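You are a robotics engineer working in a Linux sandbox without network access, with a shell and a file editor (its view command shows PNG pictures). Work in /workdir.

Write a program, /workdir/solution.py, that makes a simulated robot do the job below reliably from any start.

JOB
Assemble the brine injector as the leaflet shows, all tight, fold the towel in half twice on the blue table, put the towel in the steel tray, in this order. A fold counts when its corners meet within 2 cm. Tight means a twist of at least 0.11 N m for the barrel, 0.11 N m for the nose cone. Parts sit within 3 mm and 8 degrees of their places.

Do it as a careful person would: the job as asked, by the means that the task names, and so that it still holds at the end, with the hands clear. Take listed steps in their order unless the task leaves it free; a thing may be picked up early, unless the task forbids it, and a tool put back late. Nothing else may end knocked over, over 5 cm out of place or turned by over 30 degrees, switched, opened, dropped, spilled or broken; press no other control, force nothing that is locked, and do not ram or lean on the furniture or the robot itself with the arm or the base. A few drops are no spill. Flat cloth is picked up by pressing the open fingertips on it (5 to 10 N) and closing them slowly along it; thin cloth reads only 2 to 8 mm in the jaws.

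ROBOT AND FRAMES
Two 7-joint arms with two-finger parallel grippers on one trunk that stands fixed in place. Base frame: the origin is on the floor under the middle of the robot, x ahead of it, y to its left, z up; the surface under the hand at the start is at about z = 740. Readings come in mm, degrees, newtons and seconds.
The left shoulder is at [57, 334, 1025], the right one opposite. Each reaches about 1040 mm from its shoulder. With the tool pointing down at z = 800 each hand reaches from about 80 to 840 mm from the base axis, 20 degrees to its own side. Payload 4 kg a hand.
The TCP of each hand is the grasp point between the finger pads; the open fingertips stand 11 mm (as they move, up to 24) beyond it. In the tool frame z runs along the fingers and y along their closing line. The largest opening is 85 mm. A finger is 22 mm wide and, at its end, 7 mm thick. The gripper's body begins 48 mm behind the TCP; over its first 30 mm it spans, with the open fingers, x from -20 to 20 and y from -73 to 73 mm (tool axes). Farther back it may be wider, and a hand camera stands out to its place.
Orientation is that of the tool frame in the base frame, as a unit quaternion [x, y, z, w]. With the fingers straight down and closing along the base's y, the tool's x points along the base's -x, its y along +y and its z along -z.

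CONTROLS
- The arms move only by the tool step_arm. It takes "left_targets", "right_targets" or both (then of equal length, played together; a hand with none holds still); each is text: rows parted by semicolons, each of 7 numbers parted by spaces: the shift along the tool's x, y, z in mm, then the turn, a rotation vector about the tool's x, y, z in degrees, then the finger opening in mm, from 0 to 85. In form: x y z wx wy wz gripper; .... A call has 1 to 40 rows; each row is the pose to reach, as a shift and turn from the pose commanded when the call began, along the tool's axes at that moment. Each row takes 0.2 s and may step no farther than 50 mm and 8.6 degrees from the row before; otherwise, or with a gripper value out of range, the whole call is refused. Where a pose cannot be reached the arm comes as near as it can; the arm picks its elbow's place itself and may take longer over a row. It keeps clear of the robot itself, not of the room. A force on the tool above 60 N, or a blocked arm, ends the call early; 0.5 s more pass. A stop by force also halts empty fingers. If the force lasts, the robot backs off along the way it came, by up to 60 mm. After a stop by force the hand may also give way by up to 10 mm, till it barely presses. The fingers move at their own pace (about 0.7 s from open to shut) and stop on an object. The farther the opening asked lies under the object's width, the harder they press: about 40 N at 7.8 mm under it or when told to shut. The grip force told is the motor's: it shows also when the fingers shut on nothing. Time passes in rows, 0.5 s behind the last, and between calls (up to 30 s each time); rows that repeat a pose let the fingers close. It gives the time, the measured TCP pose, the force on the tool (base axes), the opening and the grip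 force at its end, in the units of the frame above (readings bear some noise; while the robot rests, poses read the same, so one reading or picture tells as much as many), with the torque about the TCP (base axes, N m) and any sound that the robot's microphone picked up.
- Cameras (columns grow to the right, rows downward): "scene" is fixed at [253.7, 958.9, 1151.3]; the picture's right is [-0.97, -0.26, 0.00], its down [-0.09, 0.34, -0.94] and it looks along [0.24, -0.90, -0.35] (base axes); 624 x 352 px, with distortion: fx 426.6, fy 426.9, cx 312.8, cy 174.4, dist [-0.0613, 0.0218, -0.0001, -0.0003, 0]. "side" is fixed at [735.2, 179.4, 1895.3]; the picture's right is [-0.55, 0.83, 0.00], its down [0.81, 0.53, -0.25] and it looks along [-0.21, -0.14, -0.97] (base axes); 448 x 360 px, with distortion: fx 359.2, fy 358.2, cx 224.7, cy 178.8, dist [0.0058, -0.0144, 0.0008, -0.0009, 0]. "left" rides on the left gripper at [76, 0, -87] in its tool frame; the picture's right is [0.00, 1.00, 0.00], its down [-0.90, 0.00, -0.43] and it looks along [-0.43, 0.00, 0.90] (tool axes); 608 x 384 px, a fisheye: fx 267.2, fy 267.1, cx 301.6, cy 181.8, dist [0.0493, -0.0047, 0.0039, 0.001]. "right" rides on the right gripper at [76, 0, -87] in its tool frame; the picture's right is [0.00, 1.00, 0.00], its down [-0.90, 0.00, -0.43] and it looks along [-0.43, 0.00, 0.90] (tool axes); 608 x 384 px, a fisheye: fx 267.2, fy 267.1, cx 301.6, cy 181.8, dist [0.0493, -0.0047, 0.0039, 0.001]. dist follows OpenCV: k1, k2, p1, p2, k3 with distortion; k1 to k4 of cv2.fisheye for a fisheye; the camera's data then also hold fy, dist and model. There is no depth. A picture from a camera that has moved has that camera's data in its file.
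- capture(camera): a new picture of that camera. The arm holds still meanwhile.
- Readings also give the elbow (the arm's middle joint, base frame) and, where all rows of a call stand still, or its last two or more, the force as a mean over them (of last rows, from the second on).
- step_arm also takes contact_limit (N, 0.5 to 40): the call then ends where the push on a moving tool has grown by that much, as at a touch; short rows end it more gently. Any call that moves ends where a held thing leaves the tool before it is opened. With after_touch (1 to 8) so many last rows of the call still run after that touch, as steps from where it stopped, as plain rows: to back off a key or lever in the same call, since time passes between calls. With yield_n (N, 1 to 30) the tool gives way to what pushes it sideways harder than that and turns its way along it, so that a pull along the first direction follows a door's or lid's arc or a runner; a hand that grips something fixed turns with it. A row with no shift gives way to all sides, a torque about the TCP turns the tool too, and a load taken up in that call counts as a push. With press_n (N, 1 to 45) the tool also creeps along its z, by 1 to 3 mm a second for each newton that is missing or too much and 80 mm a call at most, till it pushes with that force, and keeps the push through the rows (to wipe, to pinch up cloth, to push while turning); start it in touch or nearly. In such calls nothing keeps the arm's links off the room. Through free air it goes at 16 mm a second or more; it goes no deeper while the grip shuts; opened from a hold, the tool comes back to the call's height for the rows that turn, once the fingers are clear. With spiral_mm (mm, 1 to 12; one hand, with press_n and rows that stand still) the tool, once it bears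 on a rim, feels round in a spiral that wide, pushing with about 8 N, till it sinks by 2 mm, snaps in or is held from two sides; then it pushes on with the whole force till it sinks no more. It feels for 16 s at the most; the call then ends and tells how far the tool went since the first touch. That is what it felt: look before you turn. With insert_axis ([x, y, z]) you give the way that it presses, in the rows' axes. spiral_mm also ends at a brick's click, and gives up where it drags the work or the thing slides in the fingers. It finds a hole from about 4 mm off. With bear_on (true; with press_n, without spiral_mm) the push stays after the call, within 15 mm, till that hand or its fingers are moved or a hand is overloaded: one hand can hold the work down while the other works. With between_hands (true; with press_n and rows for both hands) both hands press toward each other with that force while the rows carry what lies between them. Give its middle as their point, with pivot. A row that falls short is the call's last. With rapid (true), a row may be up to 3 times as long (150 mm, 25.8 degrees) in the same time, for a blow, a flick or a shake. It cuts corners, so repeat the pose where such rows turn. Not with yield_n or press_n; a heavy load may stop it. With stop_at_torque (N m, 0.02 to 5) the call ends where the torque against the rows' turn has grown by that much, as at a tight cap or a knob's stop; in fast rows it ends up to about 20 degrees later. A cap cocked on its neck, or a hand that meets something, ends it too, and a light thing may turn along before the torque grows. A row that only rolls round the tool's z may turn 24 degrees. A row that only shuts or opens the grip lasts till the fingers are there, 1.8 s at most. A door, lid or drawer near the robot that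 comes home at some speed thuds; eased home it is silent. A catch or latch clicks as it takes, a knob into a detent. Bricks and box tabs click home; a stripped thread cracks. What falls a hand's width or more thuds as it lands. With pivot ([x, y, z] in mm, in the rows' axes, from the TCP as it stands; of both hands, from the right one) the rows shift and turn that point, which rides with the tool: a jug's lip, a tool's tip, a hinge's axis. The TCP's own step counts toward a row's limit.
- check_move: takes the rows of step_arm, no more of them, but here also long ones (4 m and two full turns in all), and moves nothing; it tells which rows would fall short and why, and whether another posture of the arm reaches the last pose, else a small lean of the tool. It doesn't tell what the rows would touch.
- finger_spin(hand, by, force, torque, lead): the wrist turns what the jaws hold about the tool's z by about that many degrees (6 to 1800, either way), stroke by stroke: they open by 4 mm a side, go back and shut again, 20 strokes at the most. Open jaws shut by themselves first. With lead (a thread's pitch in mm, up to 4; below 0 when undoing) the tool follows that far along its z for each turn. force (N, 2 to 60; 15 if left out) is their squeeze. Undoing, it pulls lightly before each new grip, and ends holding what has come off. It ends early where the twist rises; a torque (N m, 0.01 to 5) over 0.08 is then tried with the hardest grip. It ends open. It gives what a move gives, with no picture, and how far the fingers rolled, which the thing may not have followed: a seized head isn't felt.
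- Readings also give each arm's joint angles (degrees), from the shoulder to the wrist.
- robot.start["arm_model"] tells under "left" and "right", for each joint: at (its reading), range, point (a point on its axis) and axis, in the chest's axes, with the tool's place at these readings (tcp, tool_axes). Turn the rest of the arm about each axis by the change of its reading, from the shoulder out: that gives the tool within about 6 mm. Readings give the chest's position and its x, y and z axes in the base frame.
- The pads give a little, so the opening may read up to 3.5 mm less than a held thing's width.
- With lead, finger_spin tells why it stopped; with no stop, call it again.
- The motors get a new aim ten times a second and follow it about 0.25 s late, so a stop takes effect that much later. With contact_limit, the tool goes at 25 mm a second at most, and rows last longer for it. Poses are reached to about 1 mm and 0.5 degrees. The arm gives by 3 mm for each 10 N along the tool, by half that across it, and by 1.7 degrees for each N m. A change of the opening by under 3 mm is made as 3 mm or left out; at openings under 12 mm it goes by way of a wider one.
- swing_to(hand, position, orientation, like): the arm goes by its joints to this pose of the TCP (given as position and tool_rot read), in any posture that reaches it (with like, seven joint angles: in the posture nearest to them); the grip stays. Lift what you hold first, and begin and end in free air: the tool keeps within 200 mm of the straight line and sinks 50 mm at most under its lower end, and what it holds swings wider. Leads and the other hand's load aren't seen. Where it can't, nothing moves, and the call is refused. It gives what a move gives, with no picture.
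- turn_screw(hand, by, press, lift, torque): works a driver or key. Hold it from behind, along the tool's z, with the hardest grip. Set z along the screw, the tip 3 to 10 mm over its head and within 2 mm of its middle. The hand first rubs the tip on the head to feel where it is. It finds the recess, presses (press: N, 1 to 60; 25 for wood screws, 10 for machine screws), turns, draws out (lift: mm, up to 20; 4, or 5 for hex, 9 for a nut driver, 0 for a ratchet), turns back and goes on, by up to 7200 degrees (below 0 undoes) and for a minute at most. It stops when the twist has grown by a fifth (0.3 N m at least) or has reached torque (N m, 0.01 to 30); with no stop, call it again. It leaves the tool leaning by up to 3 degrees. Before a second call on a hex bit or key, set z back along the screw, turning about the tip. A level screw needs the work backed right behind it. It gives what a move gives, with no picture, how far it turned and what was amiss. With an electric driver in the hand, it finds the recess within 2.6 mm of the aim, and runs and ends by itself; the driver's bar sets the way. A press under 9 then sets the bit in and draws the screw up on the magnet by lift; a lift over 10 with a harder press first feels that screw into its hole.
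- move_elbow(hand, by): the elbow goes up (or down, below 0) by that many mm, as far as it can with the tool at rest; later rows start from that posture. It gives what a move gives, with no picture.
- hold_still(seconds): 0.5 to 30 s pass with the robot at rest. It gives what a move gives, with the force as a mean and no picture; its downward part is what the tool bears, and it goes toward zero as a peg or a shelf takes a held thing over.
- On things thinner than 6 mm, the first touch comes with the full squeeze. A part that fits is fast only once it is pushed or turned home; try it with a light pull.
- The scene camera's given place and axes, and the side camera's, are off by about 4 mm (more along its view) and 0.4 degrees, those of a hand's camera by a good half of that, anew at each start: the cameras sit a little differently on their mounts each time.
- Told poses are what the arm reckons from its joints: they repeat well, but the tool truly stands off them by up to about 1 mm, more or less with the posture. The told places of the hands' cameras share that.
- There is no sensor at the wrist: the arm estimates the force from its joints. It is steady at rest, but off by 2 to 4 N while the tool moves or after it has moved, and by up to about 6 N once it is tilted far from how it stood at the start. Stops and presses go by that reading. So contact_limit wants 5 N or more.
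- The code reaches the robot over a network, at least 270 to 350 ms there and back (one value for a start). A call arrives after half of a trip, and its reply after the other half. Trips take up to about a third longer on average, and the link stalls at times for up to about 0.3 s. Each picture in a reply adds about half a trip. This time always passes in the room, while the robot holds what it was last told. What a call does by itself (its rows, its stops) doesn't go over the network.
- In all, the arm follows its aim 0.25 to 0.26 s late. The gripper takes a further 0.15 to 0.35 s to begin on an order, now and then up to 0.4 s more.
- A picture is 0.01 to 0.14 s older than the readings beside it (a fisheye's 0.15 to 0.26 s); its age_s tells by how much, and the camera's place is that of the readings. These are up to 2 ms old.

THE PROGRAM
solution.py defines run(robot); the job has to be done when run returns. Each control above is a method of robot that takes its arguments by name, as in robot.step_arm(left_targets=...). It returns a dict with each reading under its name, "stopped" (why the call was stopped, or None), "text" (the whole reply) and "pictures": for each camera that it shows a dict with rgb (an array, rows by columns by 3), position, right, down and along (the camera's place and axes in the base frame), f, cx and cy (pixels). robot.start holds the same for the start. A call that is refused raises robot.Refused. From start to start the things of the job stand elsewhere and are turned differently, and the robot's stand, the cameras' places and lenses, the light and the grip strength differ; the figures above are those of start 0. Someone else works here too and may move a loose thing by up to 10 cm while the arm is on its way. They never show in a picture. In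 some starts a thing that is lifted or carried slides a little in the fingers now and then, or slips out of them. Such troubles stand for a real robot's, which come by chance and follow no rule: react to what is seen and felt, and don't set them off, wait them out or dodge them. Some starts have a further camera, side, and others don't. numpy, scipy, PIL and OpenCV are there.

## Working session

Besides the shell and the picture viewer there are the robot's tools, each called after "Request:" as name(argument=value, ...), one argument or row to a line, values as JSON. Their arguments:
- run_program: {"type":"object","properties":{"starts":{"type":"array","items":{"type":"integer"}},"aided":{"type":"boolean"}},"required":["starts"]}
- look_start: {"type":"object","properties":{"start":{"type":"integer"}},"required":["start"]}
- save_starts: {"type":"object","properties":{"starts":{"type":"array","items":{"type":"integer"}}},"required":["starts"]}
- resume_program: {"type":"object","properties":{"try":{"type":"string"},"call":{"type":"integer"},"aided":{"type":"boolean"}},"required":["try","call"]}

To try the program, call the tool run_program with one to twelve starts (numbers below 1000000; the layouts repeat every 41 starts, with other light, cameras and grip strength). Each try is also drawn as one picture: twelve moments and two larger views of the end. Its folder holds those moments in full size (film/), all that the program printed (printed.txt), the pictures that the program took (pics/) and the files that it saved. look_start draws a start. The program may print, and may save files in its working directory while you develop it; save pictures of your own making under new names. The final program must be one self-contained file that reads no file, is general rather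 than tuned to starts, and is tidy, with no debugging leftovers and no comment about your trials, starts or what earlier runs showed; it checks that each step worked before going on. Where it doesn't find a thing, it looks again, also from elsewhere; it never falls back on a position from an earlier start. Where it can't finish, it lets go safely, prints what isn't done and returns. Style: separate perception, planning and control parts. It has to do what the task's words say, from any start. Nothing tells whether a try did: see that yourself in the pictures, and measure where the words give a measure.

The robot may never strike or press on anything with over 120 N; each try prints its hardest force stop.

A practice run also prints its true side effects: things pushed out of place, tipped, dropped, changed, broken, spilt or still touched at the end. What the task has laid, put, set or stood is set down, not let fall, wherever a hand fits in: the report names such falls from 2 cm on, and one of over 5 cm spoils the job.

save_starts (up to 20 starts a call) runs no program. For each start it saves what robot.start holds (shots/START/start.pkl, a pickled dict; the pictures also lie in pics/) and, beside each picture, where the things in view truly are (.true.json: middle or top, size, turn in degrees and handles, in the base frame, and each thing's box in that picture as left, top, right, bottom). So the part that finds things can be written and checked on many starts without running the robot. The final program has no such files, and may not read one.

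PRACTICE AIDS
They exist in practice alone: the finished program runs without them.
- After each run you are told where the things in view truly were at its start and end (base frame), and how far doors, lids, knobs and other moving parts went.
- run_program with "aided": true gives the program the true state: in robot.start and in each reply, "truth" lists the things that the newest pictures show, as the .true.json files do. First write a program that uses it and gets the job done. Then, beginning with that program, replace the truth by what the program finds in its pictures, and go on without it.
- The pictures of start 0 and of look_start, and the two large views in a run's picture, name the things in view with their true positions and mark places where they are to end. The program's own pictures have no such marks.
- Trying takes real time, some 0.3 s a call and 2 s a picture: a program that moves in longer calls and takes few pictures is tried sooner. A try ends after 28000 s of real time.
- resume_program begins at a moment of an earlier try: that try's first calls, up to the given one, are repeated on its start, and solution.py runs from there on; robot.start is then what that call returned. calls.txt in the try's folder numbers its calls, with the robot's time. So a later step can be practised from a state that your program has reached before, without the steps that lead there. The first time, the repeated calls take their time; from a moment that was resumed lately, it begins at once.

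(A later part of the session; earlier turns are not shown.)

```bash
cd /workdir && wc -l src/*.py exp/*.py && ls tools tmp | head -100
```

```text
   101 src/a_geom.py
    85 src/b_kin.py
   100 src/c_shapes.py
   103 src/c_things.py
   157 src/d_view.py
   183 src/e_fit.py
   125 src/f_furniture.py
   235 src/g_parts.py
   164 src/g_towel.py
   282 src/h_plan.py
   290 src/h_plan2.py
   230 src/h_plan3.py
   206 src/i_control.py
   147 src/j_scout.py
   256 src/k_assembly.py
   104 src/l_towel.py
    19 src/m_job.py
    49 exp/base0.py
    60 exp/dbg.py
    24 exp/e1.py
    45 exp/e2.py
    45 exp/e3.py
    49 exp/e4.py
   164 exp/e5.py
   106 exp/e6.py
    46 exp/e7.py
    78 exp/e8.py
    30 exp/e9.py
     2 exp/which.py
  3485 total
tmp:
a.png
b.png
ba.py
ba2.py
cal.pkl
cal.py
cal2.py
cal3.py
col.py
fake
fk.py
fk2.py
fk3.py
furn5.pkl
furn5_0.pkl
furn5_10.pkl
furn5_12.pkl
furn5_14.pkl
furn5_16.pkl
furn5_19.pkl
furn5_2.pkl
furn5_3.pkl
furn5_4.pkl
furn5_5.pkl
furn5_7.pkl
furn5_9.pkl
leaf0.png
leaf1.png
leaf2.png
m.png
m2.png
mounts5.pkl
o1
o2
q1.py
q10.py
q11.py
q12.py
q2.py
q3.py
q4.py
q5.py
q6.py
q7.py
q8.py
q9.py
room.py
src_ctx6
t1.py
t10.py
t11.py
t12.py
t13.py
t14.py
t15.py
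t16.py
t17.py
t18.py
t19.py
t2.py
t20.py
t20_0.pkl
t20_10.pkl
t20_12.pkl
t20_14.pkl
t20_16.pkl
t20_19.pkl
t20_2.pkl
t20_3.pkl
t20_4.pkl
t20_5.pkl
t20_7.pkl
t20_9.pkl
t20s.py
t21.py
t22.py
t2b.py
t3.py
t4.py
t5.py
t6.py
t7.py
t8.py
t9.py
things5_0.pkl
things5_10.pkl
things5_12.pkl
things5_14.pkl
things5_16.pkl
things5_19.pkl
things5_2.pkl
things5_3.pkl
things5_4.pkl
things5_5.pkl
things5_7.pkl
things5_9.pkl
tv.py
tv2.py
tv3.py
```

```bash
cd /workdir && cat src/l_towel.py src/m_job.py
```

```text
# ---------------------------------------------------------------------------
# Control: the towel
# ---------------------------------------------------------------------------

class TowelWork:
    """Spreads, folds and stows the towel, all by one means: pinch it up, let it hang, and draw it out flat."""

    PINCHES = {0: (40, 7), 1: (40, 9), 2: (40, 9)}  # opening and press, by the number of folds made

    def __init__(self, rig, scout):
        self.rig, self.scout, self.floor = rig, scout, Floor(rig.things)
        self.spot, self.long = rig.things["towel"].pose.p, Y
        self.folds, self.spine, self.wary, self.setbacks = [], X, True, 0

    def run(self):
        for attempt in range(24):
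            try:
                if self.advance(min(max(attempt - 3 - len(self.folds), 0) + 3 * self.setbacks, 10)):
                    return
            except Trouble as trouble:
                print(f"At the towel: {trouble}")
                self.setbacks += 1
                self.rig.let_go()
        raise Failure("the towel could not be folded and stowed")

    def advance(self, variety):
        """Look at the towel and do what it needs next; tells whether nothing was left to do."""
        things = self.rig.things
        if len(self.folds) == 2:
            self.scout.find_again("tray", find_tray)
        outline = self.inspect()
        if self.folds and not outline.shows_fold(*self.folds[-1]):
            self.folds = []
        if len(self.folds) == 2 and outline.lies_in(things["tray"]):
            return True
        if len(self.folds) == 2:
            options = stowings(things["tray"], outline, self.spine)
        elif self.folds:
            options = second_folds(self.floor, outline, self.spine)
        else:
            options = [option for plan in (first_folds, stretchings, shakings_out) for option in plan(self.floor, outline)]
        for option in options:
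            option.cost += variety * self.rig.chance.random()
        done = self.handle(options, outline)
        if done and done.folded:
            self.folds.append(done.folded)
        return False

    def inspect(self):
        """The towel's outline, seen from above."""
        rig = self.rig
        for distance in (380 if self.folds else 460, 460, 500, 540):
            angles = lattice(range(0, 360, 15), (-10, 0, 10, -25))
            poses = [viewpoint(self.spot, distance, down(bearing(self.long) + 90 + yaw, pitch), 15) for yaw, pitch in angles]
            costs = np.abs(angles[:, 1] + 10) / 10 + np.abs(wrap(angles[:, 0], 90)) / 10 + np.abs(wrap(angles[:, 0], 180)) / 30
            rig.lead(rig.right, rig.choices(rig.right, poses, costs), 85, rig.aside(rig.left, self.spot))
            outline = Outline(rig.look(rig.right), rig.things, self.spot)
            rig.things["towel"] = outline.body(45) if outline.area else self.scout.hunt_towel()
            shift, self.spot = norm(rig.things["towel"].pose.p - self.spot), rig.things["towel"].pose.p
            if outline.area and (shift < 90 or outline.free.mean() > 0.95):
                return outline
        raise Trouble("the towel is not to be seen in full")

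    def handle(self, options, outline):
        """Carry out the best of these options; returns it if the cloth was held to the end."""
        rig, (opening, press) = self.rig, self.PINCHES[len(self.folds)]
        option, courses = plan_handling(rig.planner, options, opening)
        if courses is None:
            raise Trouble("the hands can't get at the towel")
        stages, arms = option.stages, [course.arm for course in courses]
        if len(courses) == 1:
            stops, idle = list(zip(courses[0].way, courses[0].joints)), rig.other(arms[0])
            nearest = max((pose.p for pose in courses[0].way), key=lambda point: idle.kinematics.outward * point[1])
            rig.lead(arms[0], stops[:1], opening, rig.aside(idle, nearest), stops[::3])
        elif not rig.travel_both({c.arm: (c.poses[0], c.joints[0]) for c in courses}, dict.fromkeys(arms, opening)):
            raise Trouble("the arms are in each other's way")
        if self.wary and (outline.likeness_near(stages[0][-1].point, rig.look(arms[-1])) or 1) < 0.45:
            self.wary = False
            return None
        self.wary = True
        self.pinch(courses, opening, press)
        held = self.draw(courses, slice(2, 3), 12) and self.draw(courses, slice(3, 5), 25) and self.draw(courses, slice(5, -1), 18)
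        if held:
            self.spine, drop = stages[-1][0].outward, stages[-2][0].point[2] - TABLE_Z
            self.spot = vec(*np.mean([nip.point for nip in stages[-1]], axis=0)[:2], TABLE_Z) - (drop / 2 - 15) * self.spine
            self.long = self.spine if drop > norm(stages[-1][0].point - stages[-1][-1].point) + 20 else np.cross(Z, self.spine)
        else:
            rig.follow({arm: [arm.pose.shifted((TABLE_Z + 45 - arm.pose.p[2]) * Z)] for arm in arms}, step=20, contact_limit=8)
        rig.play({arm: [(arm.pose, width) for width in (16, 32)] for arm in arms})
        rig.follow({arm: [arm.pose @ Pose(-55 * Z)] for arm in arms}, step=12)
        self.setbacks = 0 if held else self.setbacks + 1
        return option if held else None

    def pinch(self, courses, opening, press):
        self.rig.follow({c.arm: [c.poses[1].shifted(9 * Z)] for c in courses}, step=15, rest=0)
        widths = [opening] * 8 + [*np.linspace(opening, 0, 8)[1:], 0]
        self.rig.play({c.arm: [(c.poses[1].shifted(9 * Z), width) for width in widths] for c in courses}, press_n=press)

    def draw(self, courses, stages, step):
        """Run through some stages; tells whether each hand still has the cloth."""
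        stopped = self.rig.follow({course.arm: course.poses[stages] for course in courses}, step=step)
        return not stopped and min(course.arm.width for course in courses) > 0.9


# ---------------------------------------------------------------------------
# The job
# ---------------------------------------------------------------------------

def run(robot):
    rig = Rig(robot)
    scout = Scout(rig)
    undone = ["assemble the injector", "fold the towel twice and put it in the tray"]
    try:
        scout.survey()
        Assembly(rig, scout).run()
        undone.pop(0)
        TowelWork(rig, scout).run()
        print("The injector is assembled, and the folded towel lies in the tray.")
    except Exception as failure:
        print(f"Not done: {'; '.join(undone)} ({failure}).")
    rig.let_go()
```

```bash
cd /workdir && cat exp/e8.py exp/e9.py exp/which.py exp/dbg.py tools/build.sh
```

```text
def tb(n):
    t = TRUTH[n]; return 'truth %s t%d y%d z%s' % (t['centre'], t['tilt'], t['yaw'], t['foot_top_z'])
def tw():
    t = TRUTH['towel']; c = np.array(t['own_corners'])
    return 'own %s open %s top %s' % ((c - [0, 0, 740]).astype(int).tolist(), t['lies_open'], t['top_z'] - 740), 'gaps', sorted(int(norm(a - b)) for a, b in itertools.combinations(c, 2)), {k: v for k, v in t.items() if k not in ('name', 'centre', 'corners', 'own_corners', 'lies_open', 'top_z', 'box')} or ''
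def safe(f, *a):
    try: return f(*a)
    except Exception as e: return '-'
def wrap_method(owner, name, before=None, after=None):
    old = owner[name] if isinstance(owner, dict) else getattr(owner, name)
    def new(*a, **k):
        try: before and before(*a, **k)
        except Exception: log('SPYERR', traceback.format_exc())
        t0 = time.process_time()
        r = old(*a, **k); CPU[0] = time.process_time() - t0
        try: after and after(r, *a, **k)
        except Exception: log('SPYERR', traceback.format_exc())
        return r
    if isinstance(owner, dict): owner[name] = new
    else: setattr(owner, name, new)
CPU = [0]
def tag(t): TAG[0] = t
def spy_all(rig):
    G = globals(); now = lambda: 't=%.0f' % rig.reply['t']
    real_print = print
    G['print'] = lambda *a, **k: real_print(*a, **k) if k else (real_print(*a), log('PRINT', *a))
    wrap_method(Scout, 'survey', lambda s: tag('survey'), lambda r, s: [log('SURVEY', now(), n, b.middle, b.axis, safe(tb, n)) for n, b in s.things.items() if n in PART or n == 'stand'])
    wrap_method(G, 'search', None, lambda r, p, *a: log('SEARCH', p.name, r[0] and r[0].middle, '%.2f' % r[1], 'cpu %.1f' % CPU[0], safe(tb, p.name)))
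    wrap_method(G, 'find_furniture', None, lambda r, v: log('FURN', [(n, b.pose.p[:2].round().tolist(), round(float(s), 2)) for n, (b, s) in r.items()]))
    wrap_method(G, 'find_tray', None, lambda r, v: log('TRAY', r[0].pose.p, '%.0f %.2f' % (bearing(r[0].pose.R[:, 0]), r[1]), TRUTH.get('tray', {}).get('top')))
    wrap_method(Scout, 'hunt', lambda s, p, spot: (tag(p.name + ' hunt'), log('HUNT', p.name, spot, safe(tb, p.name))))
    wrap_method(Assembly, 'persist', lambda s, p, aim: (tag(p.name + ' look'), log('=====', p.name, aim, now())))
    wrap_method(G, 'plan_step', None, lambda r, *a: log('STEP', 'cpu %.1f' % CPU[0], r and ' '.join(map(str, (r.arm.name, r.part.name, r.kind, r.pick.hold.slant, 'hold', r.pick.hold.tool.p, 'costs', np.array([r.pick.hold.cost, r.pick.cost, r.place.cost]), 'open', r.pick.opening, r.place.opening, 'pick z', r.pick.tool.R[:, 2], 'place z', r.place.tool.R[:, 2])))))
    scores = []
    wrap_method(G, 'recognise', None, lambda r, *a: scores.append(r[1]))
    wrap_method(G, 'match', None, lambda r, e, b, reaches: len(reaches) == 1 and log('SEEN', e[0].part.name, b.middle, b.axis, 'scores %.2f %.2f' % (scores[-1], r), safe(tb, e[0].part.name)))
    wrap_method(Assembly, 'take', lambda s, step: tag(step.part.name + ' take'), lambda r, s, step: log('TAKEN', 'width %.1f' % step.arm.width))
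    wrap_method(Assembly, 'line_up', lambda s, p, place: tag(p.name + ' align'), lambda r, s, p, place: log('MOUTH', r and r.p))
    wrap_method(StandViews, 'held', None, lambda r, s, p, pose, tool: log('HELD', p.name, r[0].middle, r[0].axis, 'sup %.2f' % r[1], 'change', (tool.inverse() @ r[0].middle) - (tool.inverse() @ (pose @ p.shape.middle)), rotvec(tool.R.T @ r[0].pose.R @ pose.R.T @ tool.R), 'off', s.mouth(p) - r[0].pose.p, 'known', [round(k.support, 2) for k in s.known], 'cpu %.1f' % CPU[0], safe(tb, p.name)))
    wrap_method(Assembly, 'bring', None, lambda r, s, *a: log('   bottom', (s.hand.pose @ s.hand.load.pose).p - TABLE_Z * Z, 'TOUCH' * bool(r)))
    wrap_method(Assembly, 'insert', lambda s, p, m: tag(p.name + ' insert'), lambda r, s, p, m: log('INSERT', r, (s.hand.pose @ s.hand.load.pose).p - TABLE_Z * Z))
    wrap_method(Assembly, 'press_home', None, lambda r, s, p, c: log('PRESSED', 'clicks', rig.clicks - c, (s.hand.pose @ s.hand.load.pose).p - TABLE_Z * Z))
    wrap_method(Assembly, 'spin', None, lambda r, s, *a: log('SPIN', r, {k: v for k, v in rig.reply.items() if not k.startswith(('left', 'right', 'chest', 'truth', 'text', 'pic'))}))
    wrap_method(Assembly, 'check', lambda s, p, seat: tag(p.name + ' done'))
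    wrap_method(StandViews, 'seated', None, lambda r, s, p, pose: log('SEATED', p.name, r[0].pose.p - TABLE_Z * Z, 'rise %.1f' % (r[0].pose.p[2] - pose.p[2]), 'sup %.2f' % r[1], safe(tb, p.name)))
    def looked(o, s):
        r = o.rectangle(); own = np.array(TRUTH['towel']['own_corners']) if 'towel' in TRUTH else np.zeros((1, 3))
        log('LOOK', now(), 'folds', s.folds, 'area %.2f' % (o.area / 9e4), 'rect %.0f %.0f %.2f' % r[1:], 'corners', [(round(c.score, 2), int(np.linalg.norm(own - c.point, axis=1).min())) for c in o.corners], 'hems', [int(h.length) for h in o.hems() if h.length > 80], 'mids', len(o.hem_middles()), *safe(tw))
    wrap_method(TowelWork, 'inspect', lambda s: tag('inspect%d' % s.folds), looked)
    def planned(r, *a):
        option, courses = r; tag('pre')
        if courses: log('PLAN', '%.1fs' % CPU[0], 'optcost %.1f' % option.cost, 'span %.0f' % norm(option.stages[2][0].point - option.stages[2][-1].point), 'drop %.0f' % (option.stages[4][0].point[2] - 755), 'way %.0f' % bearing(option.stages[-1][0].outward), [(c.arm.name, round(float(c.cost), 1), c.poses[1].p.round().tolist(), round(angle_between(c.poses[1].R[:, 2], -Z))) for c in courses])
    wrap_method(G, 'plan_handling', None, planned)
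    def drawn(r, s, courses, stages, step):
        log('DRAW', stages.start, r, [c.arm.width for c in courses])
        if HANG and stages.start == 3 and (s.folds or courses[0].poses[5].p[2] < 950):
            tag('hang%d' % s.folds); rig.robot.capture(camera='scene'); log('HANG', *safe(tw))
    wrap_method(TowelWork, 'draw', None, drawn)
    wrap_method(Outline, 'likeness_near', None, lambda r, *a: log('LIKE', r))
HANG = False
def begin(robot):
    robot = Spy(robot); rig = robot.rig = Rig(robot); spy_all(rig)
    return rig, Scout(rig)
def guarded(rig, *jobs):
    for job in jobs:
        try: job()
        except Exception: log('FAIL', traceback.format_exc()); print('FAIL', traceback.format_exc().splitlines()[-1]); rig.let_go()
    log('END t=%.0f cpu %.0f' % (rig.reply['t'], time.process_time()))
def towel_only(rig, scout):
    far = scout.overview()
    rig.things['injector'] = Body(Shape(Lathe((22, 70), (22, 240)), Box((-8, -40, 70), (8, 40, 85)), Lathe((8, 12), (8, 52), at=(-52, 0))), rig.things['stand'].pose)
    rig.things['towel'] = find_towel(far[2:], rig.things) or scout.hunt_towel()
    TowelWork(rig, scout).run()
def assembly_only(rig, scout):
    scout.survey(); Assembly(rig, scout).run()
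def run(robot):
    rig, scout = begin(robot)
    guarded(rig, lambda: assembly_only(rig, scout), lambda: TowelWork(rig, scout).run())
class TimeUp(BaseException): pass
def cap_time(rig, limit):
    old = Rig.call
    def call(self, control, **k):
        if self.reply['t'] > limit: raise TimeUp()
        return old(self, control, **k)
    Rig.call = call
def run(robot):
    global HANG, LAST_LEAN
    rig, scout = begin(robot); s = which_start(); log('START', s)
    towel = {2: 'A', 5: 'B', 7: 'C', 12: 'A', 16: 'B', 19: 'C'}.get(s)
    try:
        if towel:
            HANG = True; cap_time(rig, 330)
            pinch, LAST_LEAN = {'A': ((40, 9), 25), 'B': ((40, 7), 0), 'C': ((50, 10), 25)}[towel]
            TowelWork.PINCHES.update({1: pinch, 2: pinch})
            guarded(rig, lambda: towel_only(rig, scout))
        else:
            cap_time(rig, 800)
            if s in (1, 3):
                old, seen = Assembly.line_up, set()
                def line_up(self, part, place):
                    m = old(self, part, place)
                    if m and part not in seen:
                        seen.add(part); log('OFFSET'); return m.shifted(2.0 * heading(40 + 100 * len(seen)))
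                    return m
                Assembly.line_up = line_up
            guarded(rig, lambda: assembly_only(rig, scout))
    except TimeUp:
        log('TIMEUP'); print('time up')
TOWELS = {0: [558, -160], 1: [441, -77], 2: [525, -96], 3: [508, -124], 4: [514, -7], 5: [469, -171], 6: [629, -112], 7: [587, 17], 8: [558, -32], 9: [654, -173], 10: [586, -155], 11: [508, -136], 12: [354, -110], 13: [429, -192], 14: [529, -79], 15: [514, -150], 16: [489, -43], 17: [616, -53], 18: [565, -27], 19: [556, 18], 20: [570, -230], 21: [587, 26], 22: [564, -115], 23: [586, -26], 24: [429, -35], 25: [523, -40], 26: [619, -87], 27: [555, -135], 28: [601, -41], 29: [627, -79], 30: [490, -103], 31: [479, -34], 32: [568, -129], 33: [473, -88], 34: [471, -139], 35: [548, -78], 36: [526, -14], 37: [518, 9], 38: [522, -133], 39: [470, -129], 40: [559, -154]}
def which_start(): return min(TOWELS, key=lambda k: norm(np.array(TOWELS[k]) - TRUTH["towel"]["centre"][:2])) if "towel" in TRUTH else -1


# ---- practice only ----
import pickle, time, traceback
np.set_printoptions(precision=1, suppress=True, linewidth=170)
LOG = open('log.txt', 'w')
TRUTH = {}
COUNT = [0]
TAG = ['']
PART = {p.name: p for p in PARTS}
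def log(*a): print(*a, file=LOG, flush=True)
def take_truth(r):
    for t in r.get('truth') or []:
        TRUTH[{'steel tray': 'tray'}.get(t['name'], t['name'])] = t
class Spy:
    def __init__(self, robot):
        self.robot, self.start, self.Refused = robot, robot.start, robot.Refused
        self.last = robot.start; self.n = 0; self.rig = None
        take_truth(robot.start)
        pickle.dump(robot.start, open('start.pkl', 'wb'))
    def __getattr__(self, name):
        def call(**kw):
            t0 = self.last.get('t', 0)
            try:
                r = getattr(self.robot, name)(**kw)
            except self.robot.Refused as e:
                log('REFUSED', name, {k: v for k, v in kw.items() if 'targets' not in k}, e); raise
            self.n += 1
            take_truth(r)
            if name == 'capture' and kw['camera'] == 'scene': pass
            elif name == 'capture':
                COUNT[0] += 1
                state = {k: v for k, v in self.last.items() if k not in ('pictures', 'text', 'truth', 'arm_model')}
                extra = {}
                if self.rig:
                    extra = dict(things={k: (b.pose.p, b.pose.R) for k, b in self.rig.things.items()},
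                                 mounts={a.name: (a.mount.p, a.mount.R) for a in self.rig.arms},
                                 loads={a.name: a.load and (a.load.pose.p, a.load.pose.R) for a in self.rig.arms},
                                 table=dict(self.rig.table_colours))
                f = 'v%03d_%s_%s.pkl' % (COUNT[0], kw['camera'], TAG[0].replace(' ', '-'))
                pickle.dump({'pic': r['pictures'][kw['camera']], 'state': state, 'truth': r.get('truth'), **extra}, open(f, 'wb'))
                log('  #%d %s' % (self.n, f))
            elif name == 'check_move':
                if 'every row is in reach' not in r['text']: log('  #%d check' % self.n, r['text'][:300])
            elif 'left_position' in r:
                dq = max(np.abs(np.array(r[h + '_joint angles']) - self.last[h + '_joint angles']).max() for h in ('left', 'right'))
                self.last = r
                hands = [h for h in ('left', 'right') if kw.get('hand') == h or h + '_targets' in kw] or ['left']
                text = [l for l in r['text'].split('\n') if l and not l.startswith(('t:', 'left_', 'right_', 'chest', 'truth')) and 'joints allow a turn' not in l]
                opts = {k: v for k, v in kw.items() if 'targets' not in k and k not in ('hand', 'position', 'orientation', 'like')}
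                log('  #%d %s t=%.1f' % (self.n, name, r['t']), *['%s %s F%s w%.1f' % (h[0], np.array(r[h + '_position']), np.array(r[h + '_ft_force']), r[h + '_gripper_width']) for h in hands],
                    opts or '', 'rows %d' % (1 + [v for k, v in kw.items() if 'targets' in k][0].count(';')) if name == 'step_arm' else '', 'q%d' % dq, ' '.join(text)[:400], ('dq %.0f' % np.abs(np.array(r[kw['hand'] + '_joint angles']) - kw['like']).max()) if 'like' in kw else '')
            return r
        return call
def true_body(name):
    t = TRUTH[name]; shape = PART[name].shape
    yaw = t['yaw'] + (90 if name in ('plunger', 'winged cap') else 0)
    R = turn(Z, yaw) @ turn(Y, t['tilt'])
    p = resting(PART[name], t['centre'], R, max(740, t['foot_top_z'][0])); q = Pose(np.array(t['centre']) - R @ shape.middle, R)
    return PART[name].at(p if abs(p.p[2] - q.p[2]) < 1.1 else q)
#!/bin/sh
cd /workdir
if [ -n "$1" ]; then cat src/*.py exp/dbg.py "$@" > solution.py; else cat src/*.py > solution.py; fi
python -m py_compile solution.py && wc -l solution.py
```

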